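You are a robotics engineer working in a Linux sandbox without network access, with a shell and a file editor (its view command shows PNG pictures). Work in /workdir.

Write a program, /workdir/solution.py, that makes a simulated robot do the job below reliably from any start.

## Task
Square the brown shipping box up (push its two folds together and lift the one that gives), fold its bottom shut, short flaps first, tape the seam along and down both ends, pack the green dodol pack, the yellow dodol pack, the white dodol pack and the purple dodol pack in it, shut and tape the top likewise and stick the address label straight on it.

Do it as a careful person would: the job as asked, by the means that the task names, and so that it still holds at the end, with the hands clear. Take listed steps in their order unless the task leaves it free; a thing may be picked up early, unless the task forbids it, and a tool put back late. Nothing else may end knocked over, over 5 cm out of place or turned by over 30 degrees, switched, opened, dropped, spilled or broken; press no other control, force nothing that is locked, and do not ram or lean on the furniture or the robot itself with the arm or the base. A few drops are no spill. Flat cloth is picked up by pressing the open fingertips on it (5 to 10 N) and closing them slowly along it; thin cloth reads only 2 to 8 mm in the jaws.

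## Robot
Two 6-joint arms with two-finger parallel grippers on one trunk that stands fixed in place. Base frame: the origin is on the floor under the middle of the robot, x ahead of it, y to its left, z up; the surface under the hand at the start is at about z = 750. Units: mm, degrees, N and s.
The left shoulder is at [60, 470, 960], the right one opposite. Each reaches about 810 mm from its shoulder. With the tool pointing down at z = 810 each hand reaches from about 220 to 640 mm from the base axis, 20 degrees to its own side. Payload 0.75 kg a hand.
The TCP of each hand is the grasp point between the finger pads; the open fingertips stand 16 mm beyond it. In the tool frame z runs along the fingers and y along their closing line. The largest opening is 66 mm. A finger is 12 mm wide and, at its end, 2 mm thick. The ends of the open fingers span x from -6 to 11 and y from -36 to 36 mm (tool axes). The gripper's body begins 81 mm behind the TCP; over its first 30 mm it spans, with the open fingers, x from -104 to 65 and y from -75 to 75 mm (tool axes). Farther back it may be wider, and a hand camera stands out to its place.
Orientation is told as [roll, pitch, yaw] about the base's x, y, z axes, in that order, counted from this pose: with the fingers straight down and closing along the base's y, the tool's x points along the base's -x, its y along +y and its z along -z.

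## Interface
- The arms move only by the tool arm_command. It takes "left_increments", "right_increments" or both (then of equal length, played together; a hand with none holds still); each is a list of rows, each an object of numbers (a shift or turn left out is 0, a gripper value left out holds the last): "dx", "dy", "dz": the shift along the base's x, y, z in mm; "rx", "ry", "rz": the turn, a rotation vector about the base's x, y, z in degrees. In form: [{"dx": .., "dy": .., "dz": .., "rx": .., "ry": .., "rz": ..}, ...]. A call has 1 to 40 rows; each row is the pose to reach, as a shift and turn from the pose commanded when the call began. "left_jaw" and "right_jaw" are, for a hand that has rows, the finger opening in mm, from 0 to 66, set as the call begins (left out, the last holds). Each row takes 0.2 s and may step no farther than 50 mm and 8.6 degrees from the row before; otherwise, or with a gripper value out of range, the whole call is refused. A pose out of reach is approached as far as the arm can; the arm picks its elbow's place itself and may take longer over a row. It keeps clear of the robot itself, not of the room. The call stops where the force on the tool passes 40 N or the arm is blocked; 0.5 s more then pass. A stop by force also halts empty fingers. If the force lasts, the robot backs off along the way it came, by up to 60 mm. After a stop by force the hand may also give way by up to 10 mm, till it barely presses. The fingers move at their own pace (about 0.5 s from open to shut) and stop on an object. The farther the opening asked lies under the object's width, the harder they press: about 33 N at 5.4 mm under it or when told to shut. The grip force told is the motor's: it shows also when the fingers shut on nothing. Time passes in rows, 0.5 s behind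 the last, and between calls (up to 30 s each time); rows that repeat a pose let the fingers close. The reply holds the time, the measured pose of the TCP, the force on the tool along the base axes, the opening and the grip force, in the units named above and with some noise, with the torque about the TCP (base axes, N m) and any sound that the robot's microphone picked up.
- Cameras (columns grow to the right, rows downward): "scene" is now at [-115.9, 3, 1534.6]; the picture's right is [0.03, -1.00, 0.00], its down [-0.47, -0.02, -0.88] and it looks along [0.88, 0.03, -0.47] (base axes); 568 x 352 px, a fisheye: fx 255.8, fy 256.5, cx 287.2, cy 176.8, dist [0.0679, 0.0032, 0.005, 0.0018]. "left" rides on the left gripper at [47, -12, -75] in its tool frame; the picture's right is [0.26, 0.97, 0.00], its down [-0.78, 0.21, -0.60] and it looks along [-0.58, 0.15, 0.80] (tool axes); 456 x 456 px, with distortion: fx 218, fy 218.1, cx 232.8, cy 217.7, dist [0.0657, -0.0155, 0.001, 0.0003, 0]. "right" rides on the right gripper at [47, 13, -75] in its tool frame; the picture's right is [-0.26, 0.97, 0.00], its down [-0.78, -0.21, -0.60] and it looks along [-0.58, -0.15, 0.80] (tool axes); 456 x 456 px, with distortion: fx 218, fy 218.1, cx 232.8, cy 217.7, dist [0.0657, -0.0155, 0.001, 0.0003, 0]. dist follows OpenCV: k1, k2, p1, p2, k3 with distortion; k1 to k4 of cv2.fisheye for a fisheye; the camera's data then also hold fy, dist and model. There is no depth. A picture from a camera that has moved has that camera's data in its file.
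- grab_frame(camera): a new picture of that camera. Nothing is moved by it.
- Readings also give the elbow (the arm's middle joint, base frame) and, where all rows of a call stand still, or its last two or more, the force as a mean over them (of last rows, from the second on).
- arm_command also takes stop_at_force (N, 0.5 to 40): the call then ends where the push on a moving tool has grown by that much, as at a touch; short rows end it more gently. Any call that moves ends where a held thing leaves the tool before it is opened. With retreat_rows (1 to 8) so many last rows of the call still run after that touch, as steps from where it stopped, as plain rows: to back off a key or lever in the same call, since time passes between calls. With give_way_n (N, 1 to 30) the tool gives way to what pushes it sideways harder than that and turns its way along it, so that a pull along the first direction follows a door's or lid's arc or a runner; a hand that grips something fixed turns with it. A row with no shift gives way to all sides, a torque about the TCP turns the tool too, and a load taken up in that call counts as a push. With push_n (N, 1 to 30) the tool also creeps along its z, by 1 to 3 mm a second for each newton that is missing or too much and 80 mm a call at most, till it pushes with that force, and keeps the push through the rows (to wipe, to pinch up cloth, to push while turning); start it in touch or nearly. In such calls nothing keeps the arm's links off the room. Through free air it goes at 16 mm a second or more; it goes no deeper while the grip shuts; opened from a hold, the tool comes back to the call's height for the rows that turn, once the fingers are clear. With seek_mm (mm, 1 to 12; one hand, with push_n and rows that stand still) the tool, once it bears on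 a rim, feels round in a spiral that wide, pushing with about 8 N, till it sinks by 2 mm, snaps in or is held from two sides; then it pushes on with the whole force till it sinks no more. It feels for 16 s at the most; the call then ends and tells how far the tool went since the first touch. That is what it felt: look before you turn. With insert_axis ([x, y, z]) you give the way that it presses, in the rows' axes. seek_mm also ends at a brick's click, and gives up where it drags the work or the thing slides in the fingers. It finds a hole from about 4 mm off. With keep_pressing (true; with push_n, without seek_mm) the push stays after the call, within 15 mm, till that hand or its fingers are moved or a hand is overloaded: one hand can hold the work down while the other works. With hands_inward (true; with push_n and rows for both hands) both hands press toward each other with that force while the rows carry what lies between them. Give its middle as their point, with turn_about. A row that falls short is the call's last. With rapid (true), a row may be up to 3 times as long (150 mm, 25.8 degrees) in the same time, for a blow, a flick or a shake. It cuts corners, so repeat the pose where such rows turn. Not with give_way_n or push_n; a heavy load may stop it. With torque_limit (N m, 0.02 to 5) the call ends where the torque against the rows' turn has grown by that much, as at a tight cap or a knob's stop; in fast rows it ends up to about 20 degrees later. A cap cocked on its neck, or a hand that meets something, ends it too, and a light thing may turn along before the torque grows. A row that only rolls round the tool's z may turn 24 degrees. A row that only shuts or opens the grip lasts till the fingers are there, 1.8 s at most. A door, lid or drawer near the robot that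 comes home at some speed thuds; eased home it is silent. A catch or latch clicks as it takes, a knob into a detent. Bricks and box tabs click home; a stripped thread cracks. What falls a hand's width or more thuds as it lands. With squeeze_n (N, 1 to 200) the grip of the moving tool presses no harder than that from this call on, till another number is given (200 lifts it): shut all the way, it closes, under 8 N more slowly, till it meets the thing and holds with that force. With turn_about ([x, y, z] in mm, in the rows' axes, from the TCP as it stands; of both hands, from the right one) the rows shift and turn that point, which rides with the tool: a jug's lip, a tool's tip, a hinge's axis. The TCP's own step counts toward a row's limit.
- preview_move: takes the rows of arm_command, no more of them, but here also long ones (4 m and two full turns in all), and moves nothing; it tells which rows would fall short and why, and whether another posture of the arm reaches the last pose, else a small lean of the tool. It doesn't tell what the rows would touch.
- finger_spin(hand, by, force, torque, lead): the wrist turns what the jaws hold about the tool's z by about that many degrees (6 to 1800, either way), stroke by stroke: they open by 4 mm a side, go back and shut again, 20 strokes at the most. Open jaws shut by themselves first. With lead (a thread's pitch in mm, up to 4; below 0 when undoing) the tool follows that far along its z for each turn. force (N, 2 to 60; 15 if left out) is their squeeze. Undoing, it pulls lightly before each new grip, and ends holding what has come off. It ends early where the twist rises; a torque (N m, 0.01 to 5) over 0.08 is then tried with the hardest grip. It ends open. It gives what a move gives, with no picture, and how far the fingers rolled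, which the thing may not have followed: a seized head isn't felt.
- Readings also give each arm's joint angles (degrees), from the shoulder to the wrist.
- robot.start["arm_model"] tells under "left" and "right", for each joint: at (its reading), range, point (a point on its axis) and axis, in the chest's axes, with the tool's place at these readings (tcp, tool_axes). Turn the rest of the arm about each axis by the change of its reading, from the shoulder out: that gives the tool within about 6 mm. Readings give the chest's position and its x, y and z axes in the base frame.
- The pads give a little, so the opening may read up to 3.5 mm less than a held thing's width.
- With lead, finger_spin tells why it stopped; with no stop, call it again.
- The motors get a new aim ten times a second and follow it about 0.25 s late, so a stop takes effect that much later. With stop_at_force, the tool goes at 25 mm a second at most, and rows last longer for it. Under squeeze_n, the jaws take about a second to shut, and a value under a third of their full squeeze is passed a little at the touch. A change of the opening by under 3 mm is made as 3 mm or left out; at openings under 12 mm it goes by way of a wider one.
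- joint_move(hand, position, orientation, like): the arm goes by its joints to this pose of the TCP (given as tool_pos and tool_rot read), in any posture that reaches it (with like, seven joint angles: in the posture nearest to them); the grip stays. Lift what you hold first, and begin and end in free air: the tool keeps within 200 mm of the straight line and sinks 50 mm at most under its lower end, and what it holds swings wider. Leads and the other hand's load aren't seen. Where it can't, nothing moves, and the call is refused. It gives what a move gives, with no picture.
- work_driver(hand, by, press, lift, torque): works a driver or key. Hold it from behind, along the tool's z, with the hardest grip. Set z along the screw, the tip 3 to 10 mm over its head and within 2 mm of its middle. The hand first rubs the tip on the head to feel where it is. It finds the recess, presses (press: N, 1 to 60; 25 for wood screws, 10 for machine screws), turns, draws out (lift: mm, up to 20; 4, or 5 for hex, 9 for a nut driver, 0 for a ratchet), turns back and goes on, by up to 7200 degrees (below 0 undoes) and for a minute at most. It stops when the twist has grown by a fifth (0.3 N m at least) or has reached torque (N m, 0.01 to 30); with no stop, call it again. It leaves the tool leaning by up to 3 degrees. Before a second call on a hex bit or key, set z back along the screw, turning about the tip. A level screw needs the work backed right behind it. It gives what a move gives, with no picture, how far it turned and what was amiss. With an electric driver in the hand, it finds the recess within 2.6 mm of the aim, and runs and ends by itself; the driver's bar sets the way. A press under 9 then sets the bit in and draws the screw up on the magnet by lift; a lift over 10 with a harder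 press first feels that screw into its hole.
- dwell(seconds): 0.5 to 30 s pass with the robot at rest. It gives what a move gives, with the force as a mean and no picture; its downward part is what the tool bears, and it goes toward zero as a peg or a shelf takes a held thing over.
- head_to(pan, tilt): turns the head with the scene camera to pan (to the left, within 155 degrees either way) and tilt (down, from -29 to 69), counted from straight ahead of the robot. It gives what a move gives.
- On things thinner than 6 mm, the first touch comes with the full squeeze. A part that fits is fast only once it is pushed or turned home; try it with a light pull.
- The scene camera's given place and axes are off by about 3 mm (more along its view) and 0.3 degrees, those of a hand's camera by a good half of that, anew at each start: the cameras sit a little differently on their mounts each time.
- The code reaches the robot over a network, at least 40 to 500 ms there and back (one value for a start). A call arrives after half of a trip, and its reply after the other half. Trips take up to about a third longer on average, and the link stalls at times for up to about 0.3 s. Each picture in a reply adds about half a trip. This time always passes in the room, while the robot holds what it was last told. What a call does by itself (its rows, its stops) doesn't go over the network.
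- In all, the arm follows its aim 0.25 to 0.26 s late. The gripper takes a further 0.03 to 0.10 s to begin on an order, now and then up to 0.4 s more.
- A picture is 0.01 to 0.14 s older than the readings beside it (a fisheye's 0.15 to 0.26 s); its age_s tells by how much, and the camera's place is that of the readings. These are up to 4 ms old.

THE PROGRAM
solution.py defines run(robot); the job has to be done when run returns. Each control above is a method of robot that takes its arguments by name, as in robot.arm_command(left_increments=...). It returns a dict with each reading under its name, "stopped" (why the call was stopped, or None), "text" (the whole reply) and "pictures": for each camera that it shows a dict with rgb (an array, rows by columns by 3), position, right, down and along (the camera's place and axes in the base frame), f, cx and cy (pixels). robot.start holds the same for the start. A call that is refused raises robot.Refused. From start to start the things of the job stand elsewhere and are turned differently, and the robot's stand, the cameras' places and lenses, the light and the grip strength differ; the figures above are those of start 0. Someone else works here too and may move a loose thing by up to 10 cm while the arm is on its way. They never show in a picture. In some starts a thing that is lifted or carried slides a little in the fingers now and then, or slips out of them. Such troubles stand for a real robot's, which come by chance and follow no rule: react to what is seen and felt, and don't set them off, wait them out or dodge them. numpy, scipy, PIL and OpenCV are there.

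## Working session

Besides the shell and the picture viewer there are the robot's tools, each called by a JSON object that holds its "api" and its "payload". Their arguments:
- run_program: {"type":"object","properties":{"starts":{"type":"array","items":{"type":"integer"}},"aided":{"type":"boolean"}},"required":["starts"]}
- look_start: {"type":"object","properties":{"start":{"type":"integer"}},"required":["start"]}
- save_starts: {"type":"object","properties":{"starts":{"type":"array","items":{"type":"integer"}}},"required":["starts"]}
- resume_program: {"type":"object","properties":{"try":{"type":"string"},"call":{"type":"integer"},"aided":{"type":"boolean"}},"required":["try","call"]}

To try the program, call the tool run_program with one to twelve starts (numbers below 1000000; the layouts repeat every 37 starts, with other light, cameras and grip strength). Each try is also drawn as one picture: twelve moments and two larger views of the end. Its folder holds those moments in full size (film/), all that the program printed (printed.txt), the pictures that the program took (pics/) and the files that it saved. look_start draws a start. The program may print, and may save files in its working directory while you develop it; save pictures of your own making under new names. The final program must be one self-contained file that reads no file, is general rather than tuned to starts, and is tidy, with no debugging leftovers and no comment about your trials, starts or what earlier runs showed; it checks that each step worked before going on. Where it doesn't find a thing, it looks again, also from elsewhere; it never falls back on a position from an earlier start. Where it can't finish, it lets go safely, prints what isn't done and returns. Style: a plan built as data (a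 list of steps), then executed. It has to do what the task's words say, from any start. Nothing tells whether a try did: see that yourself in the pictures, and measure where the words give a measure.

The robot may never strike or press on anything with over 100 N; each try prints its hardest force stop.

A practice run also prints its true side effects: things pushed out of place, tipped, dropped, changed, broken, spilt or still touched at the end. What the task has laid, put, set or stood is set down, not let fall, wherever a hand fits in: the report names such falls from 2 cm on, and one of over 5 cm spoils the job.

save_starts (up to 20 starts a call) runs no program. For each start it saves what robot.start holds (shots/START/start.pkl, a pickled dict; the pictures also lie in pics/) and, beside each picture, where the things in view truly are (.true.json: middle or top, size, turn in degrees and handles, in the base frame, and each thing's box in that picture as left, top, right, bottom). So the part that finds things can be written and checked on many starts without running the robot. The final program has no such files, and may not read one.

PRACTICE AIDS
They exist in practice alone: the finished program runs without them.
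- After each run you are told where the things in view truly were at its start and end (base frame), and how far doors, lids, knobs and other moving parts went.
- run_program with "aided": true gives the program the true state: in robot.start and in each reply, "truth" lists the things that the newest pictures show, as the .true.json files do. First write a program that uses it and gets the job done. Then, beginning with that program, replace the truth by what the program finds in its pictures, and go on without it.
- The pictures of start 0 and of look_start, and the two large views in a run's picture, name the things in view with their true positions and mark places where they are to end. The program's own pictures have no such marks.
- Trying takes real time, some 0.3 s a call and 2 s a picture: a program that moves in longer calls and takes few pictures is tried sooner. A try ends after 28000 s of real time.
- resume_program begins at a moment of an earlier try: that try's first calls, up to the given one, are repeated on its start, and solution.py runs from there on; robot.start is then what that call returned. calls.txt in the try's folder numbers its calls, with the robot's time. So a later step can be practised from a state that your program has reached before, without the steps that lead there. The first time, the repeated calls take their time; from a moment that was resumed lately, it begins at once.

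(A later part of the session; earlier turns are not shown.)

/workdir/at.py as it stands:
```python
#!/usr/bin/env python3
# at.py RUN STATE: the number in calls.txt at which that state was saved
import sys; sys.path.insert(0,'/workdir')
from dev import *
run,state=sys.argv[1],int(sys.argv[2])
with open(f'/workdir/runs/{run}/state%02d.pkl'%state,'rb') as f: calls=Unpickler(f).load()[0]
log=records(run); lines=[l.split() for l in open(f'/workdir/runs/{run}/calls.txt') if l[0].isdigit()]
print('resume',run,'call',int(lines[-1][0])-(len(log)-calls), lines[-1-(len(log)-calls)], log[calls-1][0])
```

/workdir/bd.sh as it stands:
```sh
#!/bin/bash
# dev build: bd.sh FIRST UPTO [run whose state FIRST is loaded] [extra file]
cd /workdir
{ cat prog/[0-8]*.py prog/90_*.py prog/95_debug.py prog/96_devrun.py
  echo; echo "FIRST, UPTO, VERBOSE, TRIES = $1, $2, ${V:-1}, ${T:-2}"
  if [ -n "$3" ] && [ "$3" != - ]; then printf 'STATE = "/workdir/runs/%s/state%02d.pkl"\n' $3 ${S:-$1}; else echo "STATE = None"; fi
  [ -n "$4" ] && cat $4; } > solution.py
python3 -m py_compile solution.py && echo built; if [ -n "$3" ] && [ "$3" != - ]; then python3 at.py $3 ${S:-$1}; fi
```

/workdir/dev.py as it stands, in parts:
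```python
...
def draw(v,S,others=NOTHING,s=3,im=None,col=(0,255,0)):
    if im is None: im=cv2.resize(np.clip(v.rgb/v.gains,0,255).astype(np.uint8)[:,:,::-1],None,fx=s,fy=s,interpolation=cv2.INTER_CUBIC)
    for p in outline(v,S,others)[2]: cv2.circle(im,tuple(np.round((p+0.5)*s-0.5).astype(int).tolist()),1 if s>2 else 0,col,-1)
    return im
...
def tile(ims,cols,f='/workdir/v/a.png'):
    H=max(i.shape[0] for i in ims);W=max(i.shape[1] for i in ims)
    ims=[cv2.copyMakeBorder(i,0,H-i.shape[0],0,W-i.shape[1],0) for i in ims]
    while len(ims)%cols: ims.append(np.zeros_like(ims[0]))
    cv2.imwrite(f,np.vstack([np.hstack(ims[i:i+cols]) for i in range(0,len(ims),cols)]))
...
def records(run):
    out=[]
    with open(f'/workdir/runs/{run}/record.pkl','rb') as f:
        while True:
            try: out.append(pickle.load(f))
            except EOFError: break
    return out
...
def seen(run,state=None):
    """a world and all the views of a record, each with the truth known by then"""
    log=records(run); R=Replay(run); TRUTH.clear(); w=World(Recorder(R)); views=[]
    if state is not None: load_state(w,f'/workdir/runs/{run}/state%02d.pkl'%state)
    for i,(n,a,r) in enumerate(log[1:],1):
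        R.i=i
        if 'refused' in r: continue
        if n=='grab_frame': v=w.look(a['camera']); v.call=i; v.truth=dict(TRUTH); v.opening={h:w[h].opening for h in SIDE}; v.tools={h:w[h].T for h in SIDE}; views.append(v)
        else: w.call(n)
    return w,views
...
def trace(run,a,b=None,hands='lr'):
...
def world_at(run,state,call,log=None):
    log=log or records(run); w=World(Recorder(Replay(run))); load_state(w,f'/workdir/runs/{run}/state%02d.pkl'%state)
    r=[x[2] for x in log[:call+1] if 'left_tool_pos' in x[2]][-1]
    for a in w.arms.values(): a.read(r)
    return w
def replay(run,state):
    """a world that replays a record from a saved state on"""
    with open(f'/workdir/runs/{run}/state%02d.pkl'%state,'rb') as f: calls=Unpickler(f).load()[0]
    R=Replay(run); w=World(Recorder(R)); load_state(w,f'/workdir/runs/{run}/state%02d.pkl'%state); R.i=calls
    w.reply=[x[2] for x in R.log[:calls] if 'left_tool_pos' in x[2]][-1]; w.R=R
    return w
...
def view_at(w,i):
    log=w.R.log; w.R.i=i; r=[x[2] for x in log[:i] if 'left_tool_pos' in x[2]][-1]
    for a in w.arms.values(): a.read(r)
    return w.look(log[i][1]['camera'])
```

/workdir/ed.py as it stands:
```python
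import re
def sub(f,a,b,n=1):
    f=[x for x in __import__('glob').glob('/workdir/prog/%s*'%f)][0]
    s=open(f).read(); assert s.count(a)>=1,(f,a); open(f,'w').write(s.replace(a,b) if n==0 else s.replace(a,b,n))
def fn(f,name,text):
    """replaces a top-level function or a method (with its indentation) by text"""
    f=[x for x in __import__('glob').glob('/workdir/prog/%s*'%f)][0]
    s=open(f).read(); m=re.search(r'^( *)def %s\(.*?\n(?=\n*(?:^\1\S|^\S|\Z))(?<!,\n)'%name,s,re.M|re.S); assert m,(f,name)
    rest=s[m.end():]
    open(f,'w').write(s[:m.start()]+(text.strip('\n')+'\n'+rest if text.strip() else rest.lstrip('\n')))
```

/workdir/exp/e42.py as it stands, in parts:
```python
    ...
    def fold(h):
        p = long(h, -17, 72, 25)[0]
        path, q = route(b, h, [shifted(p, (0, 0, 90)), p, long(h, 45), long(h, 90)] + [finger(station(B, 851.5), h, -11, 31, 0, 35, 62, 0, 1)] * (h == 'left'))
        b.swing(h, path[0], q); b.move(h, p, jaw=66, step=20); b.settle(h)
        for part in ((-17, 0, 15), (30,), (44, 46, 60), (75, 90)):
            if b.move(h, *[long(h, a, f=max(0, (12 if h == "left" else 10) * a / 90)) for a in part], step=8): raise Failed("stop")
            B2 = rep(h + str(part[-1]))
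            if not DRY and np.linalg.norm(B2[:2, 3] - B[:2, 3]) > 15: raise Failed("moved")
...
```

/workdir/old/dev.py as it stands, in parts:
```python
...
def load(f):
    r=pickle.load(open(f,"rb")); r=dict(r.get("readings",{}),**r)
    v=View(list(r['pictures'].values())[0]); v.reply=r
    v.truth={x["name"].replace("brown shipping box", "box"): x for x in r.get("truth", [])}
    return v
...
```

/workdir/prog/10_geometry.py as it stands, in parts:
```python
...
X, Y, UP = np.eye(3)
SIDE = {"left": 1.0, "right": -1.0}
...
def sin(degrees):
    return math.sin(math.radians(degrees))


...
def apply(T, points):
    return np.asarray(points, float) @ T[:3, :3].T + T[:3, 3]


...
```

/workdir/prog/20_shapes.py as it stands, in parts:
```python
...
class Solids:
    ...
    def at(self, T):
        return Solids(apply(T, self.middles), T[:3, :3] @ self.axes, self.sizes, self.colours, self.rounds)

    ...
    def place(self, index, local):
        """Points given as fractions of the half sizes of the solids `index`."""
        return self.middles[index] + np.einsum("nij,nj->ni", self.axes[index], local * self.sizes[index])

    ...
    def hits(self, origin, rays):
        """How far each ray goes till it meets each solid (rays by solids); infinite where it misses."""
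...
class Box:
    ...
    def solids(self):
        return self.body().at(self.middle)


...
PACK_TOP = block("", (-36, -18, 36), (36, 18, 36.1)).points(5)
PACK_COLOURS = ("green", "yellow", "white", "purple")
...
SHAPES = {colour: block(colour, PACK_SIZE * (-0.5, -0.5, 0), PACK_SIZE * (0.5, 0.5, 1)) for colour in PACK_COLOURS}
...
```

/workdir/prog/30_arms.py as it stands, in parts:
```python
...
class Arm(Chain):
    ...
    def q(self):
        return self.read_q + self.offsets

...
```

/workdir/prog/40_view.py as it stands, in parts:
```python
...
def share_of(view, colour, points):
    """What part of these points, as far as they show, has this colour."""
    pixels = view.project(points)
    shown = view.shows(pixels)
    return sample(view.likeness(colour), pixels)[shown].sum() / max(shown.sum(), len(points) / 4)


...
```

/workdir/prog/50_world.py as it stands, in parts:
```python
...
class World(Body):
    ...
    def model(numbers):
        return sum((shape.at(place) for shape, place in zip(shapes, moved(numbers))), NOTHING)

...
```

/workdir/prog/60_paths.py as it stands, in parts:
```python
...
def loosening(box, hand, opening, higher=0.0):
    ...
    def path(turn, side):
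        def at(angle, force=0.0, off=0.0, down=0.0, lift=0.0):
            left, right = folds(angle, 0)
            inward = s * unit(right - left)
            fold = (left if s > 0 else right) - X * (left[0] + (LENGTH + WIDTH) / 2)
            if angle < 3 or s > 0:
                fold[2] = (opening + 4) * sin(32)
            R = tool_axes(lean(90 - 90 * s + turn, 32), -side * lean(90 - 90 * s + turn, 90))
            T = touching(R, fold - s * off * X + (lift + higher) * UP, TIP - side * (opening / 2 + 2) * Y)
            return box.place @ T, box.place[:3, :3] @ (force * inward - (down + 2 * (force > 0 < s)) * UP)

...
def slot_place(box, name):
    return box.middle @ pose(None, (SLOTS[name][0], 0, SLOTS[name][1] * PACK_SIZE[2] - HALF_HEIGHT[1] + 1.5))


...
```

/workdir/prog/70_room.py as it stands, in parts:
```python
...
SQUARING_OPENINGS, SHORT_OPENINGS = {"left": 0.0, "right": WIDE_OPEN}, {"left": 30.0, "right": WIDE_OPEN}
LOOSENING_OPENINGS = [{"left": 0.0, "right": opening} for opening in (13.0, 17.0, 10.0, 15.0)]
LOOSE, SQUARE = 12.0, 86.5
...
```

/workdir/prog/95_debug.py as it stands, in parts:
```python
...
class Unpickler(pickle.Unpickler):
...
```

```bash
cd /workdir && for r in 083_start5 083_start4 082_start1; do echo $r; cat runs/$r/printed.txt | cut -c1-400; done
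```

```text
083_start5
FAILED 3@126 a move was stopped: row 9 (right hand): at 48 N  loosen play 
    box l 408 -157 -89 sq 2 [0 0 0 0] TRUE sq 2 [0 0 0 0] err -2.5 3.6 -0.2 yaw 0.1 tilt 0
3@164 ; 6@264 rrrrrrrrrrrrrrrrrS; 13@448 rrrrrrrrrrrrrrrrrSrS; 15@490 ; 
083_start4
FAILED 0@9 cannot find the white survey find_thing 
    box l 490 -170 -90 sq 2 [0 0 0 0] TRUE sq 2 [0 0 0 0] err -6.7 0.3 -0.1 yaw 0.1 tilt 0
FAILED 0@24 cannot find the white survey find_thing 
    box l 490 -170 -90 sq 2 [0 0 0 0] TRUE sq 2 [0 0 0 0] err -6.7 0.2 -0.1 yaw 0.1 tilt 0
0@37 ; FAILED 2@136 cannot keep track of the white put_aside take_pack 
    box l 491 -177 -90 sq 2 [0 0 0 0]
2@143 ; FAILED 6@286 the tape does not go down both ends check_tape rrrrrrrrrrrrrrrS
    box b 387 -52 -23 sq 91 [90 90 90 90] TRUE sq 88 [90 90 90 90] err -0.1 0.6 0.0 yaw 0.5 tilt 0
6@361 rrrrrrrrrrrrrrrrrS; FAILED 9@422 the green pack is not in its place in the box pack 
    box u 374 -36 -23 sq 90 [-17   0 -17  -3] TRUE sq 88 [-18   0 -16   0] err -3.0 1.1 0.0 yaw -0.2 tilt 0
FAILED 9@432 cannot find the green take_stock find_thing 
    box u 375 -36 -23 sq 90 [-17   0 -14  -1]
FAILED 9@442 cannot find the green take_stock find_thing 
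    box u 375 -36 -23 sq 90 [-17   0 -14  -1]
082_start1
FAILED 3@119 a move was stopped: stopped in row 9 (right hand): the force on the tool passed its limit at 46 N (the readings are from after the stop); the commanded pose is now the measured one ['loosen', 'play', 'go', 'send'] 
    box l 408 -159 -101 sq 2 [0 0 0 0] TRUE sq 2 [0 0 0 0] err -2.4 4.2 -0.2 yaw 0.0 tilt 0
FAILED 3@141 a move was stopped: stopped in row 9 (right hand): the force on the tool passed its limit at 47 N (the readings are from after the stop); the commanded pose is now the measured one ['loosen', 'play', 'go', 'send'] 
    box l 402 -182 -101 sq 2 [0 0 0 0] TRUE sq 2 [0 0 0 0] err -2.4 3.7 -0.2 yaw -0.0 tilt 0
FAILED 3@163 a move was stopped: stopped in row 10 (right hand): the force on the tool passed its limit at 46 N (the readings are from after the stop); the commanded pose is now the measured one ['loosen', 'play', 'go', 'send'] 
    box l 397 -208 -102 sq 2 [0 0 0 0] TRUE sq 2 [0 0 0 0] err -2.1 3.5 -0.3 yaw -0.5 tilt 0
```

```bash
cd /workdir && cat > /tmp/a.py <<'E'
from dev import *
trace('083_start5',121,128); print()
log=records('083_start5')
for i in range(128,150):
    if log[i][0]=='dwell': trace('083_start5',i-3,i+2); break
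print(); trace('083_start4',225,286,'r')
E
python3 /tmp/a.py 2>&1 | cut -c1-170 | grep -v ' pic '
```

```text
123 arm_c t371 l [400  57 774] F[1 0 3] j0.0 | r [ 396 -372  772] F[-4 -1  4] j13.3
124 arm_c t374 l [400  43 762] F[ 1 -2 -1] j0.0 | r [ 396 -369  764] F[ 0 -1  2] j13.3 stopped in row 9 (right hand): the force on the tool passed its limit at 48 N (the 
125 joint t375 l [400  42 762] F[-8  8  4] j0.0 | r [ 396 -369  764] F[ 0 -1  2] j13.3
126 joint t376 l [400  42 762] F[-7  8  3] j0.0 | r [ 396 -368  764] F[-4 -1  5] j13.3

140 arm_c t417 l [400  55 776] F[ 2 -2  3] j0.0 | r [ 399 -372  775] F[ 2 -1  5] j13.3
141 arm_c t420 l [398  41 761] F[-4 25  9] j0.0 | r [ 399 -358  763] F[ -5 -26  14] j12.2
142 arm_c t426 l [398  41 761] F[-4 13  6] j0.0 | r [ 401 -306  880] F[ 0 -8 -2] j14.0
143 dwell t434 l [398  40 761] F[-5 13  8] j0.0 | r [ 402 -304  883] F[ 4 -4 -1] j14.0
144 arm_c t439 l [402  66 815] F[ 9 -9 -7] j0.0 | r [ 402 -375  871] F[ 0  1 -8] j14.3

225 arm_c t725 r [ 352 -114 1048] F[-3 -5 -2] j65.9
226 arm_c t731 r [ 287 -136 1045] F[7 7 3] j65.9
230 arm_c t735 r [ 287 -136  984] F[1 1 5] j65.9
231 arm_c t740 r [325 -56 942] F[ -6 -12   7] j65.9
232 arm_c t741 r [318 -69 942] F[ 6 10  6] j65.9
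233 dwell t757 r [317 -71 942] F[3 5 2] j65.9
234 arm_c t762 r [317 -72 942] F[0 2 3] j65.9
235 arm_c t764 r [317 -72 942] F[1 3 2] j65.9
236 arm_c t768 r [ 299 -110 1030] F[ 1  1 -7] j65.9
237 arm_c t769 r [ 299 -110 1032] F[ 2  4 -3] j46.1
238 arm_c t778 r [ 482 -475  868] F[3 0 2] j46.1
239 arm_c t779 r [ 468 -518  848] F[3 0 4] j46.1
241 arm_c t783 r [ 471 -521  776] F[-4  2  4] j46.1
242 arm_c t784 r [ 472 -521  776] F[-5  1  3] j21.9
243 arm_c t787 r [ 472 -522  850] F[ -1   0 -11] j21.8
245 arm_c t796 r [ 492 -239 1151] F[15  3  2] j21.8
248 arm_c t801 r [ 525 -117 1085] F[18  9  2] j21.8
249 arm_c t802 r [ 522 -118 1086] F[18  8  1] j21.8
250 arm_c t803 r [ 509 -103 1085] F[22  8  1] j22.7 heard: rip
251 arm_c t804 r [ 509 -102 1084] F[22  7  2] j22.6
252 arm_c t805 r [ 508 -102 1084] F[21  6  2] j22.7
253 arm_c t806 r [ 507 -102 1080] F[21  7  2] j22.7
254 arm_c t807 r [ 508 -101 1079] F[19  5  1] j22.7
255 arm_c t808 r [ 507 -101 1076] F[19  5  1] j22.7
256 arm_c t809 r [ 506 -101 1072] F[20  6  1] j22.7
257 arm_c t810 r [ 507 -101 1070] F[19  6  1] j22.7
258 arm_c t811 r [ 506 -101 1067] F[20  6  1] j22.7
259 arm_c t820 r [ 449  -83 1131] F[11  7  8] j21.8 heard: rip, rip, rip
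260 arm_c t822 r [ 409  -65 1132] F[9 9 8] j21.8 heard: rip
261 arm_c t826 r [ 408  -64 1132] F[8 7 6] j21.8 heard: rip
262 arm_c t835 r [ 233   15 1101] F[  2 -10  -1] j21.9 heard: rip, rip, rip, rip
263 arm_c t837 r [ 203   28 1093] F[  2 -11  -2] j21.9 heard: rip
264 arm_c t843 r [ 203   29 1094] F[ 3 -8  0] j21.9 heard: rip
265 arm_c t851 r [ 133   66 1008] F[-8  5  1] j22.2 heard: rip, rip
266 arm_c t852 r [ 133   67 1005] F[-8  5  0] j22.2
267 arm_c t853 r [ 133   67 1002] F[-8  5  0] j22.2
268 arm_c t854 r [ 133   67 1000] F[-8  6  1] j22.2 heard: rip
269 arm_c t858 r [ 162   54 1033] F[-3 17 -5] j22.6
270 arm_c t861 r [ 195   37 1060] F[-4 14 -3] j22.6
271 arm_c t862 r [ 202   33 1065] F[-3 15 -2] j22.4 heard: snap
272 arm_c t865 r [ 154   51 1062] F[  2 -13  -6] j22.2
273 arm_c t869 r [ 135 -116 1176] F[0 9 1] j22.2
274 arm_c t872 r [ 135 -118 1176] F[ 0  4 -4] j22.2
275 arm_c t881 r [ 408 -475 1124] F[1 1 2] j22.1
276 arm_c t888 r [ 469 -521  854] F[ 2 -1  0] j21.9
277 arm_c t890 r [ 468 -522  806] F[-2  0  1] j21.9
278 arm_c t892 r [ 474 -523  783] F[-6  3  3] j21.9
279 arm_c t894 r [ 474 -524  783] F[ 0  0 -1] j45.9
280 arm_c t896 r [ 468 -523  858] F[ 0 -1 -7] j45.9
282 arm_c t906 r [ 470 -524  860] F[ 2 -1 -5] j45.9
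283 arm_c t914 r [ 367 -523 1178] F[ 0 -1 -7] j45.9
285 arm_c t924 r [ 519 -163  966] F[-16  -5  -2] j45.9
```

```bash
cd /workdir && cat > /tmp/a.py <<'E'
from dev import *
for run in ('083_start4','083_start1','083_start5','083_start6','083_start7','082_start0','082_start2','082_start3','082_start1'):
    log=records(run)
    with open(f'/workdir/runs/{run}/state03.pkl','rb') as f: c0=Unpickler(f).load()[0]
    for i in range(c0,min(c0+90,len(log))):
        n,g,r=log[i]
        if n=='arm_command' and 'right_tool_pos' in r and r['left_tool_pos'][2]<770 and r['right_tool_pos'][2]<772 and r['left_gripper_width']<1 and r['right_gripper_width']<20:
            w=world_at(run,3,i,log); s=''
            for h in SIDE:
                a=w[h]; P=apply(a.T,[(x,y*(a.opening/2+2),16) for x in (-4,11) for y in (-1,1)]); s+=' %s z%s F%s q%s'%(h[0],(np.sort(P[:,2])[[0,-1]]-750),np.round(r[h+'_wrist_force']).astype(int),a.q.round().astype(int) if h=='right' else '')
            print(run,i,s,'STOP' if r['stopped'] else '')
E
python3 /tmp/a.py 2>&1 | cut -c1-190
```

```text
083_start4 161  l z[-0.1  2.1] F[-4 23  8] q r z[-0.1  8.3] F[  0 -29  15] q[  0  31 116  55  39 -32] 
083_start1 128  l z[-1.4  0.7] F[-9 23 12] q r z[0.6 8.5] F[  3 -25  11] q[   7   29  120 -124  -38  -36] 
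083_start5 124  l z[-0.   2.2] F[ 1 -2 -1] q r z[ 1.9 11.3] F[ 0 -1  2] q[ -1  26 127  61  36 -40] STOP
083_start5 141  l z[-1.2  1. ] F[-4 25  9] q r z[ 1.6 10.2] F[ -5 -26  14] q[  1  26 127  62  35 -40] 
083_start6 122  l z[-0.8  1.3] F[-3 27  8] q r z[-0.5  8.2] F[-10 -26  18] q[-15  23 135  62  36 -51] 
083_start7 127  l z[-1.8  0.3] F[-6 23 12] q r z[-0.5  6.9] F[  3 -22   7] q[  10   32  112 -128  -41  -30] 
082_start0 117  l z[-2.2  0. ] F[-12  26  10] q r z[1.7 9.6] F[  5 -19  -2] q[ -6  36 104  40  53 -38] 
082_start2 119  l z[-1.2  0.9] F[ 2 18  8] q r z[1.7 9.7] F[ -1 -20   3] q[-17  27 124  51  43 -46] 
082_start3 119  l z[-1.   1.1] F[-4 25 10] q r z[-1.   6.8] F[  0 -23   8] q[  0  30 117  55  38 -31] 
082_start1 117  l z[-0.3  1.8] F[ 6 -5 -1] q r z[0.9 9.8] F[3 1 1] q[ -1  23 134  65  35 -47] STOP
082_start1 139  l z[-1.2  0.9] F[  9 -11   0] q r z[0.5 9.4] F[ -9 -16  25] q[ -5  22 135  63  36 -49] STOP
082_start1 161  l z[-1.1  1. ] F[ 5 -6  2] q r z[0.4 9.1] F[0 0 4] q[-11  22 136  59  38 -51] STOP
```

```bash
cd /workdir && ls runs/082_start2 runs/082_start2/film; cat runs/082_start2/printed.txt | cut -c1-600; grep -n -i "left the tool\|slid\|slip" -r runs/082_start*/calls.txt runs/083_start*/calls.txt | cut -c1-250 | head
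```

```text
runs/082_start2:
calls.txt
film
film.png
pics
printed.txt
record.pkl
solution.py
state01.pkl
state02.pkl
state03.pkl
state04.pkl
state05.pkl
state06.pkl
state07.pkl
state08.pkl
state09.pkl
state10.pkl
state11.pkl
state12.pkl
state13.pkl
state14.pkl
state15.pkl
state16.pkl
state93.pkl

runs/082_start2/film:
00_0s.png
01_83s.png
02_262s.png
03_485s.png
04_724s.png
05_888s.png
06_1114s.png
07_1273s.png
08_1444s.png
09_1491s.png
10_1573s.png
11_1631s.png
6@247 rrrrrrrrrrrrrrrrrS; FAILED 13@388 a move was stopped: stopped in row 9 (right hand): the held thing left the tool; the commanded pose is now the measured one ['tape', 'approach', 'go_to', 'travel', 'send'] 
    box u 379 -42 -27 sq 90 [90 90 90 90] TRUE sq 88 [89 90 89 90] err -1.4 1.0 0.0 yaw 0.1 tilt 0
13@455 rrrrrrrrrrrrrrrrrrS; 15@510 ; 
```

```bash
cd /workdir && cat > /tmp/a.py <<'E'
from dev import *
ims=[]
for run in ('083_start1','083_start5','083_start6','083_start7','082_start0','082_start2','082_start3'):
    s=run
    for k,name in enumerate(PACK_COLOURS):
        w=replay(run,10+k); i=w.R.i-1; v=view_at(w,i); P=apply(slot_place(w.box,name),PACK_TOP)
        s+=' | %s %.2f'%(name[0],share_of(v,name,P))
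        j=next(j for j in range(i+1,i+40) if w.R.log[j][0]=='grab_frame' and w.R.log[j][1]['camera']=='scene'); u=view_at(w,j)
        d=w.box.solids().hits(u.eye,P-u.eye).min(1)>0.99
        s+=' sc %.2f (%.1f)'%(share_of(u,name,P[d]) if d.any() else -1,d.mean())
        if run in('083_start1',): ims+=[draw(v,SHAPES[name].at(slot_place(w.box,name)),w.box.solids(),s=1)[::-1,::-1]]
    print(s)
tile([np.ascontiguousarray(i) for i in ims],4)
E
python3 /tmp/a.py 2>&1 | cut -c1-190
```

```text
083_start1 | g 0.64 sc 0.69 (1.0) | y 0.51 sc 0.43 (0.4) | w 0.71 sc 0.60 (1.0) | p 0.65 sc 0.55 (0.7)
083_start5 | g 0.66 sc 0.68 (1.0) | y 0.70 sc 0.44 (0.4) | w 0.68 sc 0.69 (1.0) | p 0.65 sc 0.55 (0.7)
083_start6 | g 0.63 sc 0.71 (1.0) | y 0.53 sc 0.47 (0.4) | w 0.76 sc 0.75 (1.0) | p 0.60 sc 0.54 (0.7)
083_start7 | g 0.62 sc 0.68 (1.0) | y 0.59 sc 0.61 (0.4) | w 0.83 sc 0.88 (1.0) | p 0.55 sc 0.55 (0.7)
082_start0 | g 0.65 sc 0.65 (1.0) | y 0.75 sc 0.41 (0.4) | w 0.79 sc 0.74 (1.0) | p 0.68 sc 0.61 (0.7)
082_start2 | g 0.64 sc 0.66 (1.0) | y 0.63 sc 0.73 (0.4) | w 0.76 sc 0.68 (1.0) | p 0.61 sc 0.54 (0.7)
082_start3 | g 0.67 sc 0.62 (1.0) | y 0.71 sc 0.78 (0.4) | w 0.82 sc 0.67 (1.0) | p 0.58 sc 0.31 (0.7)
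```

View /workdir/v/a.png

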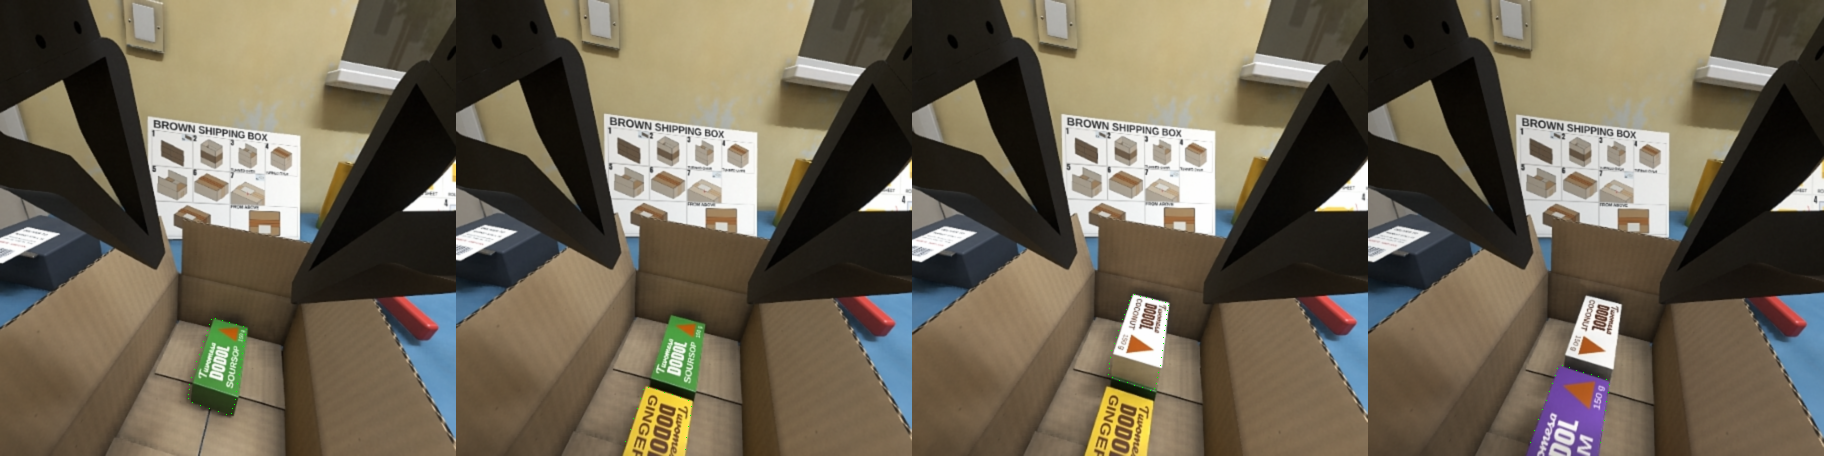

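```bash
cd /workdir && python3 - <<'E'
from ed import *
sub('60',"""            if angle < 3 or s > 0:
                fold[2] = (opening + 4) * sin(32)
""","""            if angle < 3 or s > 0:
                fold[2] = (opening + 4) * sin(32) + (s < 0)
""")
sub('60',"box.place[:3, :3] @ (force * inward - (down + 2 * (force > 0 < s)) * UP)","box.place[:3, :3] @ (force * inward - (down + 2 * (force > 0)) * (s > 0) * UP)")
sub('70',"for opening in (13.0, 17.0, 10.0, 15.0)]","for opening in (12.0, 16.0, 9.0, 14.0)]")
E
V=0 T=4 ./bd.sh 0 16
```

```text
built
```

{"api": "run_program", "payload": {"starts": [3,4,8,9,10,11], "aided": true}}

```text
start 3: the program ran to its end; ended at 688 s after 228 calls; force stops 0; side effects: order soursop is still touched; order ginger is still touched; order coconut is still touched; order yam is still touched; picture: runs/084_start3/film.png
truly, at the start (base frame, mm): brown shipping box middle [490.0, -97.0, 752.0], turned -90.0 degrees; green dodol pack middle [404.0, 181.0, 768.0], turned 104.0 degrees; brown shipping box inside top [448.0, -97.0, 833.0], turned -90.0 degrees; yellow dodol pack middle [380.0, 98.0, 768.0], turned 0.0 degrees; white dodol pack middle [498.0, 193.0, 768.0], turned 3.0 degrees; purple dodol pack middle [506.0, 117.0, 768.0], turned 165.0 degrees; address label middle [613.0, 158.0, 825.0], turned -90.0 degrees; brown shipping box left bottom flap middle [405.0, -67.0, 758.0], turned to 0.0 degrees (shut 90.0, open 0.0); brown shipping box front bottom flap middle [401.0, -97.0, 752.0], turned to 0.0 degrees (shut 90.0, open 0.0); brown shipping box left wall middle [490.0, -67.0, 758.0], turned to 2.0 degrees (shut 90.0, open 0.0); brown shipping box back bottom flap middle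 [401.0, -257.0, 761.0], turned to 0.0 degrees (shut 90.0, open 0.0); label feeder middle [651.0, 158.0, 787.0], turned -90.0 degrees; brown shipping box back wall middle [490.0, -257.0, 761.0], turned to 178.0 degrees (shut 90.0, open 0.0); brown shipping box left top flap middle [575.0, -67.0, 758.0], turned to 0.0 degrees (shut 90.0, open 0.0); brown shipping box front top flap middle [579.0, -97.0, 752.0], turned to 0.0 degrees (shut 90.0, open 0.0); brown shipping box back top flap middle [579.0, -257.0, 761.0], turned to 0.0 degrees (shut 90.0, open 0.0)
truly, at the end (base frame, mm): brown shipping box middle [287.0, -117.0, 875.0], turned -90.0 degrees; green dodol pack middle [59.0, 79.0, 851.0], turned 90.0 degrees; yellow dodol pack middle [-41.0, 78.0, 851.0], turned -90.0 degrees; white dodol pack middle [-39.0, 211.0, 851.0], turned -90.0 degrees; purple dodol pack middle [59.0, 207.0, 851.0], turned 90.0 degrees; address label middle [613.0, 158.0, 825.0], turned -90.0 degrees; brown shipping box front bottom flap middle [284.0, -117.0, 964.0], turned to -1.4 degrees (shut 90.0, open 0.0); brown shipping box left bottom flap middle [366.0, -49.0, 925.0], turned to 84.8 degrees (shut 90.0, open 0.0); brown shipping box right bottom flap middle [369.0, -191.0, 923.0], turned to 87.0 degrees (shut 90.0, open 0.0); brown shipping box front top flap middle [288.0, -117.0, 786.0], turned to -1.5 degrees (shut 90.0, open 0.0); brown shipping box back bottom flap middle [449.0, -123.0, 968.0], turned to -0.9 degrees (shut 90.0, open 0.0); brown shipping box back wall middle [451.0, -123.0, 879.0], turned to 92.4 degrees (shut 90.0, open 0.0); brown shipping box right top flap middle [371.0, -232.0, 792.0], turned to -0.1 degrees (shut 90.0, open 0.0)
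truly, parts that move: brown shipping box left bottom flap turns from 90 (shut) to 0 (open) degrees: 0 at the start, 0 to 146.4 on the way, 84.8 at the end; brown shipping box front bottom flap turns from 90 (shut) to 0 (open) degrees: 0 at the start, -1.5 to 0.5 on the way, -1.4 at the end; brown shipping box left wall turns from 90 (shut) to 0 (open) degrees: 2 at the start, 2 to 135 on the way, 87.6 at the end; brown shipping box back bottom flap turns from 90 (shut) to 0 (open) degrees: 0 at the start, -2.1 to 1.2 on the way, -0.9 at the end; brown shipping box back wall turns from 90 (shut) to 0 (open) degrees: 178 at the start, 45 to 178 on the way, 92.4 at the end; brown shipping box left top flap turns from 90 (shut) to 0 (open) degrees: 0 at the start, 0 to 0 on the way, -0 at the end; brown shipping box front top flap turns from 90 (shut) to 0 (open) degrees: 0 at the start, -1.5 to 1.1 on the way, -1.5 at the end; brown shipping box back top flap turns from 90 (shut) to 0 (open) degrees: 0 at the start, 0 to 0.4 on the way, 0.1 at the end
FAILED 5@164 the short flaps do not go down fold_short_flaps expect 
    box b 377 -68 -90 sq 90 [0 1 1 0] TRUE sq 90 [  0 146   0 148] err -2.6 -0.0 -0.0 yaw -0.0 tilt 0
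FAILED 5@183 the flap is not between the fingers fold_short_flaps turn_box 
    box b 304 -109 -69 sq 111 [-1  6  3 10] TRUE sq 88 [-1 85 -1 87] err -33.4 -56.7 2.0 yaw 20.9 tilt 1
FAILED 5@204 the flap is not between the fingers fold_short_flaps turn_box 
    box b 280 -116 -88 sq 92 [ 0  8 -2 23] TRUE sq 88 [-1 85 -1 87] err -6.4 -89.0 2.0 yaw 1.6 tilt 1
FAILED 5@225 the flap is not between the fingers fold_short_flaps turn_box 
    box b 278 -116 -88 sq 92 [-1  8  1 28] TRUE sq 88 [-1 85 -1 87] err -6.4 -91.0 2.0 yaw 1.5 tilt 1

start 4: the program ran to its end; ended at 1533 s after 464 calls; force stops 0; side effects: none; picture: runs/084_start4/film.png
truly, at the start (base frame, mm): brown shipping box middle [490.0, -97.0, 752.0], turned -90.0 degrees; green dodol pack middle [395.0, 219.0, 768.0], turned 7.0 degrees; brown shipping box inside top [448.0, -97.0, 833.0], turned -90.0 degrees; yellow dodol pack middle [345.0, 133.0, 768.0], turned -146.0 degrees; white dodol pack middle [504.0, 176.0, 768.0], turned 169.0 degrees; purple dodol pack middle [498.0, 98.0, 768.0], turned 6.0 degrees; address label middle [613.0, 158.0, 825.0], turned -90.0 degrees; brown shipping box left bottom flap middle [405.0, -67.0, 758.0], turned to 0.0 degrees (shut 90.0, open 0.0); brown shipping box front bottom flap middle [401.0, -97.0, 752.0], turned to 0.0 degrees (shut 90.0, open 0.0); brown shipping box back bottom flap middle [401.0, -257.0, 761.0], turned to 0.0 degrees (shut 90.0, open 0.0); brown shipping box left wall middle [490.0, -67.0, 758.0], turned to 2.0 degrees (shut 90.0, open 0.0); brown shipping box back wall middle [490.0, -257.0, 761.0], turned to 178.0 degrees (shut 90.0, open 0.0); brown shipping box left top flap middle [575.0, -67.0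, 758.0], turned to 0.0 degrees (shut 90.0, open 0.0); brown shipping box front top flap middle [579.0, -97.0, 752.0], turned to 0.0 degrees (shut 90.0, open 0.0); label feeder middle [651.0, 158.0, 787.0], turned -90.0 degrees; brown shipping box back top flap middle [579.0, -257.0, 761.0], turned to 0.0 degrees (shut 90.0, open 0.0)
truly, at the end (base frame, mm): brown shipping box middle [415.0, 36.0, 800.0], turned -25.0 degrees; address label middle [397.0, -6.0, 850.0], turned -115.0 degrees; red tape gun middle [513.0, -508.0, 779.0], turned 8.0 degrees
truly, parts that move: brown shipping box left bottom flap turns from 90 (shut) to 0 (open) degrees: 0 at the start, 0 to 146.1 on the way, 89.7 at the end; brown shipping box front bottom flap turns from 90 (shut) to 0 (open) degrees: 0 at the start, -2.2 to 90.3 on the way, 90 at the end; brown shipping box back bottom flap turns from 90 (shut) to 0 (open) degrees: 0 at the start, -2 to 90.3 on the way, 90 at the end; brown shipping box left wall turns from 90 (shut) to 0 (open) degrees: 2 at the start, 2 to 135 on the way, 87.6 at the end; brown shipping box back wall turns from 90 (shut) to 0 (open) degrees: 178 at the start, 45 to 178 on the way, 92.4 at the end; brown shipping box left top flap turns from 90 (shut) to 0 (open) degrees: 0 at the start, 0 to 99.8 on the way, 90 at the end; brown shipping box front top flap turns from 90 (shut) to 0 (open) degrees: 0 at the start, -33.5 to 90.3 on the way, 90.2 at the end; brown shipping box back top flap turns from 90 (shut) to 0 (open) degrees: 0 at the start, -37.3 to 90.3 on the way, 90.2 at the end
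6@246 rrrrrrrrrrrrrrrrrS; 13@422 rrrrrrrrrrrrrrrrrS; 15@464 ;

start 8: the program ran to its end; ended at 1756 s after 543 calls; force stops 0; side effects: none; picture: runs/084_start8/film.png
truly, at the start (base frame, mm): brown shipping box middle [473.0, -80.0, 752.0], turned -67.0 degrees; green dodol pack middle [409.0, 222.0, 768.0], turned -10.0 degrees; brown shipping box inside top [434.0, -96.0, 833.0], turned -67.0 degrees; yellow dodol pack middle [426.0, 128.0, 768.0], turned 105.0 degrees; white dodol pack middle [525.0, 267.0, 768.0], turned 156.0 degrees; purple dodol pack middle [540.0, 156.0, 768.0], turned -76.0 degrees; address label middle [643.0, 184.0, 825.0], turned -90.0 degrees; brown shipping box left bottom flap middle [383.0, -86.0, 758.0], turned to 0.0 degrees (shut 90.0, open 0.0); brown shipping box front bottom flap middle [391.0, -115.0, 752.0], turned to 0.0 degrees (shut 90.0, open 0.0); brown shipping box left wall middle [461.0, -52.0, 758.0], turned to 2.0 degrees (shut 90.0, open 0.0); brown shipping box back bottom flap middle [455.0, -262.0, 761.0], turned to 0.0 degrees (shut 90.0, open 0.0); brown shipping box left top flap middle [539.0, -19.0, 758.0], turned to 0.0 degrees (shut 90.0, open 0.0); brown shipping box back wall middle [536.0, -227.0, 761.0], turned to 178.0 degrees (shut 90.0, open 0.0); brown shipping box front top flap middle [555.0, -45.0, 752.0], turned to 0.0 degrees (shut 90.0, open 0.0); brown shipping box back top flap middle [618.0, -192.0, 761.0], turned to 0.0 degrees (shut 90.0, open 0.0); label feeder middle [681.0, 184.0, 787.0], turned -90.0 degrees
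truly, at the end (base frame, mm): brown shipping box middle [416.0, 38.0, 800.0], turned -25.0 degrees; address label middle [395.0, -6.0, 850.0], turned -115.0 degrees
truly, parts that move: brown shipping box left bottom flap turns from 90 (shut) to 0 (open) degrees: 0 at the start, 0 to 148 on the way, 89.7 at the end; brown shipping box front bottom flap turns from 90 (shut) to 0 (open) degrees: 0 at the start, -4.8 to 90.3 on the way, 90 at the end; brown shipping box left wall turns from 90 (shut) to 0 (open) degrees: 2 at the start, 2 to 135 on the way, 88 at the end; brown shipping box back bottom flap turns from 90 (shut) to 0 (open) degrees: 0 at the start, -2.1 to 90.4 on the way, 90 at the end; brown shipping box left top flap turns from 90 (shut) to 0 (open) degrees: 0 at the start, 0 to 98.4 on the way, 90 at the end; brown shipping box back wall turns from 90 (shut) to 0 (open) degrees: 178 at the start, 45 to 178 on the way, 92 at the end; brown shipping box front top flap turns from 90 (shut) to 0 (open) degrees: 0 at the start, -32.6 to 90.3 on the way, 90.3 at the end; brown shipping box back top flap turns from 90 (shut) to 0 (open) degrees: 0 at the start, -35.2 to 90.3 on the way, 90.2 at the end
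6@265 rrrrrrrrrrrrrrrrS; 13@501 rrrrrrrrrrrrrrrrrSrS; 15@543 ;

start 9: the program ran to its end; ended at 825 s after 274 calls; force stops 0; side effects: order gun is still touched; order soursop is still touched; order ginger is still touched; order coconut is still touched; order yam is still touched; picture: runs/084_start9/film.png
truly, at the start (base frame, mm): brown shipping box middle [448.0, -215.0, 752.0], turned -93.0 degrees; green dodol pack middle [345.0, 128.0, 768.0], turned -173.0 degrees; brown shipping box inside top [406.0, -213.0, 833.0], turned -93.0 degrees; yellow dodol pack middle [385.0, 13.0, 768.0], turned 17.0 degrees; white dodol pack middle [459.0, 144.0, 768.0], turned 86.0 degrees; purple dodol pack middle [498.0, 35.0, 768.0], turned 7.0 degrees; address label middle [600.0, 83.0, 825.0], turned -104.0 degrees; brown shipping box left bottom flap middle [365.0, -181.0, 758.0], turned to 0.0 degrees (shut 90.0, open 0.0); brown shipping box front bottom flap middle [359.0, -210.0, 752.0], turned to 0.0 degrees (shut 90.0, open 0.0); brown shipping box left wall middle [450.0, -185.0, 758.0], turned to 2.0 degrees (shut 90.0, open 0.0); label feeder middle [637.0, 74.0, 787.0], turned -104.0 degrees; brown shipping box back bottom flap middle [351.0, -370.0, 761.0], turned to 0.0 degrees (shut 90.0, open 0.0); brown shipping box back wall middle [439.0, -375.0, 761.0], turned to 178.0 degrees (shut 90.0, open 0.0); brown shipping box left top flap middle [534.0, -190.0, 758.0], turned to 0.0 degrees (shut 90.0, open 0.0); brown shipping box front top flap middle [537.0, -220.0, 752.0], turned to 0.0 degrees (shut 90.0, open 0.0); brown shipping box back top flap middle [528.0, -380.0, 761.0], turned to 0.0 degrees (shut 90.0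, open 0.0)
truly, at the end (base frame, mm): brown shipping box middle [356.0, -124.0, 879.0], turned -28.0 degrees; green dodol pack middle [60.0, 80.0, 851.0], turned 89.0 degrees; brown shipping box inside top [394.0, -51.0, 921.0], turned -28.0 degrees; yellow dodol pack middle [-40.0, 82.0, 851.0], turned -90.0 degrees; white dodol pack middle [62.0, 213.0, 851.0], turned 91.0 degrees; purple dodol pack middle [-39.0, 212.0, 851.0], turned -89.0 degrees; address label middle [600.0, 83.0, 825.0], turned -104.0 degrees; red tape gun middle [153.0, -122.0, 1124.0], turned -34.0 degrees; brown shipping box back bottom flap middle [416.0, -16.0, 927.0], turned to 90.3 degrees (shut 90.0, open 0.0); brown shipping box front bottom flap middle [375.0, -88.0, 927.0], turned to 90.3 degrees (shut 90.0, open 0.0); brown shipping box right bottom flap middle [459.0, -85.0, 923.0], turned to 90.1 degrees (shut 90.0, open 0.0); brown shipping box left bottom flap middle [332.0, -19.0, 923.0], turned to 90.1 degrees (shut 90.0, open 0.0); brown shipping box right wall middle [495.0, -104.0, 879.0], turned to 88.9 degrees (shut 90.0, open 0.0); brown shipping box left wall middle [297.0, 0.0, 879.0], turned to 88.9 degrees (shut 90.0, open 0.0); brown shipping box front top flap middle [357.0, -123.0, 790.0], turned to 1.7 degrees (shut 90.0, open 0.0); brown shipping box left top flap middle [297.0, 0.0, 794.0], turned to 0.0 degrees (shut 90.0, open 0.0)
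truly, parts that move: brown shipping box left bottom flap turns from 90 (shut) to 0 (open) degrees: 0 at the start, 0 to 145.8 on the way, 90.1 at the end; brown shipping box front bottom flap turns from 90 (shut) to 0 (open) degrees: 0 at the start, -2.3 to 90.3 on the way, 90.3 at the end; brown shipping box left wall turns from 90 (shut) to 0 (open) degrees: 2 at the start, 2 to 135 on the way, 88.9 at the end; brown shipping box back bottom flap turns from 90 (shut) to 0 (open) degrees: 0 at the start, -2 to 90.3 on the way, 90.3 at the end; brown shipping box back wall turns from 90 (shut) to 0 (open) degrees: 178 at the start, 45 to 178 on the way, 91.1 at the end; brown shipping box left top flap turns from 90 (shut) to 0 (open) degrees: 0 at the start, 0 to 0 on the way, 0 at the end; brown shipping box front top flap turns from 90 (shut) to 0 (open) degrees: 0 at the start, -0.4 to 10.3 on the way, 1.7 at the end; brown shipping box back top flap turns from 90 (shut) to 0 (open) degrees: 0 at the start, -2.5 to 1.1 on the way, -2.2 at the end
FAILED 2@88 a move was stopped: row 7 (left hand): the held thing left the tool put_aside take_pack 
    box l 443 -295 -93 sq 2 [0 0 0 0] TRUE sq 2 [0 0 0 0] err -0.2 -0.1 -0.1 yaw 0.2 tilt 0
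2@113 ; FAILED 6@256 the right hand has no room or no reach at the gun tape put_gun_back rrrrrrrrrrrrrrS
    box b 373 -49 -27 sq 91 [90 90 90 90] TRUE sq 89 [90 90 90 90] err -21.4 -7.4 0.0 yaw 0.7 tilt 0
FAILED 6@261 the right hand has no room or no reach at the gun take_stock let_go 
    box b 373 -49 -27 sq 91 [90 90 90 90] TRUE sq 89 [90 90 90 90] err -21.4 -7.4 0.0 yaw 0.7 tilt 0
FAILED 6@266 the right hand has no room or no reach at the gun take_stock let_go 
    box b 373 -49 -27 sq 91 [90 90 90 90] TRUE sq 89 [90 90 90 90] err -21.4 -7.4 0.0 yaw 0.7 tilt 0
FAILED 6@271 the right hand has no room or no reach at the gun take_stock let_go 
    box b 373 -49 -27 sq 91 [90 90 90 90] TRUE sq 89 [90 90 90 90] err -21.4 -7.4 0.0 yaw 0.7 tilt 0

start 10: the program ran to its end; ended at 1480 s after 474 calls; force stops 0; side effects: none; picture: runs/084_start10/film.png
truly, at the start (base frame, mm): brown shipping box middle [522.0, -171.0, 752.0], turned -107.0 degrees; green dodol pack middle [391.0, 124.0, 768.0], turned -9.0 degrees; brown shipping box inside top [482.0, -158.0, 833.0], turned -107.0 degrees; yellow dodol pack middle [367.0, 23.0, 768.0], turned 98.0 degrees; white dodol pack middle [511.0, 133.0, 768.0], turned -3.0 degrees; purple dodol pack middle [525.0, 42.0, 768.0], turned 24.0 degrees; address label middle [669.0, 103.0, 825.0], turned -103.0 degrees; brown shipping box back bottom flap middle [390.0, -296.0, 761.0], turned to 0.0 degrees (shut 90.0, open 0.0); brown shipping box back wall middle [474.0, -323.0, 761.0], turned to 178.0 degrees (shut 90.0, open 0.0); brown shipping box front bottom flap middle [438.0, -144.0, 752.0], turned to 0.0 degrees (shut 90.0, open 0.0); brown shipping box left bottom flap middle [450.0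, -116.0, 758.0], turned to 0.0 degrees (shut 90.0, open 0.0); brown shipping box left wall middle [531.0, -142.0, 758.0], turned to 2.0 degrees (shut 90.0, open 0.0); brown shipping box back top flap middle [559.0, -350.0, 761.0], turned to 0.0 degrees (shut 90.0, open 0.0); brown shipping box front top flap middle [607.0, -197.0, 752.0], turned to 0.0 degrees (shut 90.0, open 0.0); brown shipping box left top flap middle [612.0, -167.0, 758.0], turned to 0.0 degrees (shut 90.0, open 0.0); label feeder middle [706.0, 94.0, 787.0], turned -103.0 degrees
truly, at the end (base frame, mm): brown shipping box middle [426.0, 32.0, 800.0], turned -26.0 degrees; address label middle [405.0, -9.0, 850.0], turned -115.0 degrees
truly, parts that move: brown shipping box back bottom flap turns from 90 (shut) to 0 (open) degrees: 0 at the start, -2 to 90.3 on the way, 90 at the end; brown shipping box back wall turns from 90 (shut) to 0 (open) degrees: 178 at the start, 45 to 178 on the way, 91.5 at the end; brown shipping box front bottom flap turns from 90 (shut) to 0 (open) degrees: 0 at the start, -2.4 to 90.3 on the way, 90 at the end; brown shipping box left bottom flap turns from 90 (shut) to 0 (open) degrees: 0 at the start, 0 to 146.2 on the way, 89.7 at the end; brown shipping box left wall turns from 90 (shut) to 0 (open) degrees: 2 at the start, 2 to 135 on the way, 88.5 at the end; brown shipping box back top flap turns from 90 (shut) to 0 (open) degrees: 0 at the start, -36.1 to 90.3 on the way, 90.2 at the end; brown shipping box front top flap turns from 90 (shut) to 0 (open) degrees: 0 at the start, -32 to 90.3 on the way, 90.3 at the end; brown shipping box left top flap turns from 90 (shut) to 0 (open) degrees: 0 at the start, 0 to 100 on the way, 90 at the end
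6@254 rrrrrrrrrrrrrrrrrS; 13@432 rrrrrrrrrrrrrrrrrS; 15@474 ;

start 11: the program ran to its end; ended at 1605 s after 496 calls; force stops 0; side effects: none; picture: runs/084_start11/film.png
truly, at the start (base frame, mm): brown shipping box middle [490.0, -197.0, 752.0], turned -90.0 degrees; green dodol pack middle [339.0, 109.0, 768.0], turned 26.0 degrees; brown shipping box inside top [448.0, -197.0, 833.0], turned -90.0 degrees; yellow dodol pack middle [328.0, -37.0, 768.0], turned 105.0 degrees; white dodol pack middle [491.0, 111.0, 768.0], turned -54.0 degrees; purple dodol pack middle [498.0, -2.0, 768.0], turned 6.0 degrees; address label middle [613.0, 58.0, 825.0], turned -90.0 degrees; brown shipping box back bottom flap middle [401.0, -357.0, 761.0], turned to 0.0 degrees (shut 90.0, open 0.0); brown shipping box front bottom flap middle [401.0, -197.0, 752.0], turned to 0.0 degrees (shut 90.0, open 0.0); brown shipping box left bottom flap middle [405.0, -167.0, 758.0], turned to 0.0 degrees (shut 90.0, open 0.0); brown shipping box back wall middle [490.0, -357.0, 761.0], turned to 178.0 degrees (shut 90.0, open 0.0); brown shipping box left wall middle [490.0, -167.0, 758.0], turned to 2.0 degrees (shut 90.0, open 0.0); brown shipping box left top flap middle [575.0, -167.0, 758.0], turned to 0.0 degrees (shut 90.0, open 0.0); brown shipping box back top flap middle [579.0, -357.0, 761.0], turned to 0.0 degrees (shut 90.0, open 0.0); brown shipping box front top flap middle [579.0, -197.0, 752.0], turned to 0.0 degrees (shut 90.0, open 0.0); label feeder middle [651.0, 58.0, 787.0], turned -90.0 degrees
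truly, at the end (base frame, mm): address label middle [390.0, -11.0, 850.0], turned -119.0 degrees; red tape gun middle [523.0, -604.0, 779.0], turned 7.0 degrees
truly, parts that move: brown shipping box back bottom flap turns from 90 (shut) to 0 (open) degrees: 0 at the start, -2 to 90.3 on the way, 90 at the end; brown shipping box front bottom flap turns from 90 (shut) to 0 (open) degrees: 0 at the start, -2.5 to 90.3 on the way, 90 at the end; brown shipping box left bottom flap turns from 90 (shut) to 0 (open) degrees: 0 at the start, 0 to 145.8 on the way, 89.7 at the end; brown shipping box back wall turns from 90 (shut) to 0 (open) degrees: 178 at the start, 45 to 178 on the way, 91.7 at the end; brown shipping box left wall turns from 90 (shut) to 0 (open) degrees: 2 at the start, 2 to 135 on the way, 88.3 at the end; brown shipping box left top flap turns from 90 (shut) to 0 (open) degrees: 0 at the start, 0 to 97.9 on the way, 90 at the end; brown shipping box back top flap turns from 90 (shut) to 0 (open) degrees: 0 at the start, -33 to 90.3 on the way, 90.2 at the end; brown shipping box front top flap turns from 90 (shut) to 0 (open) degrees: 0 at the start, -32.6 to 90.3 on the way, 90.3 at the end
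6@259 rrrrrrrrrrrrrrrrrS; 13@450 rrrrrrrrrrrrrrrrrSrS; 15@496 ;
```

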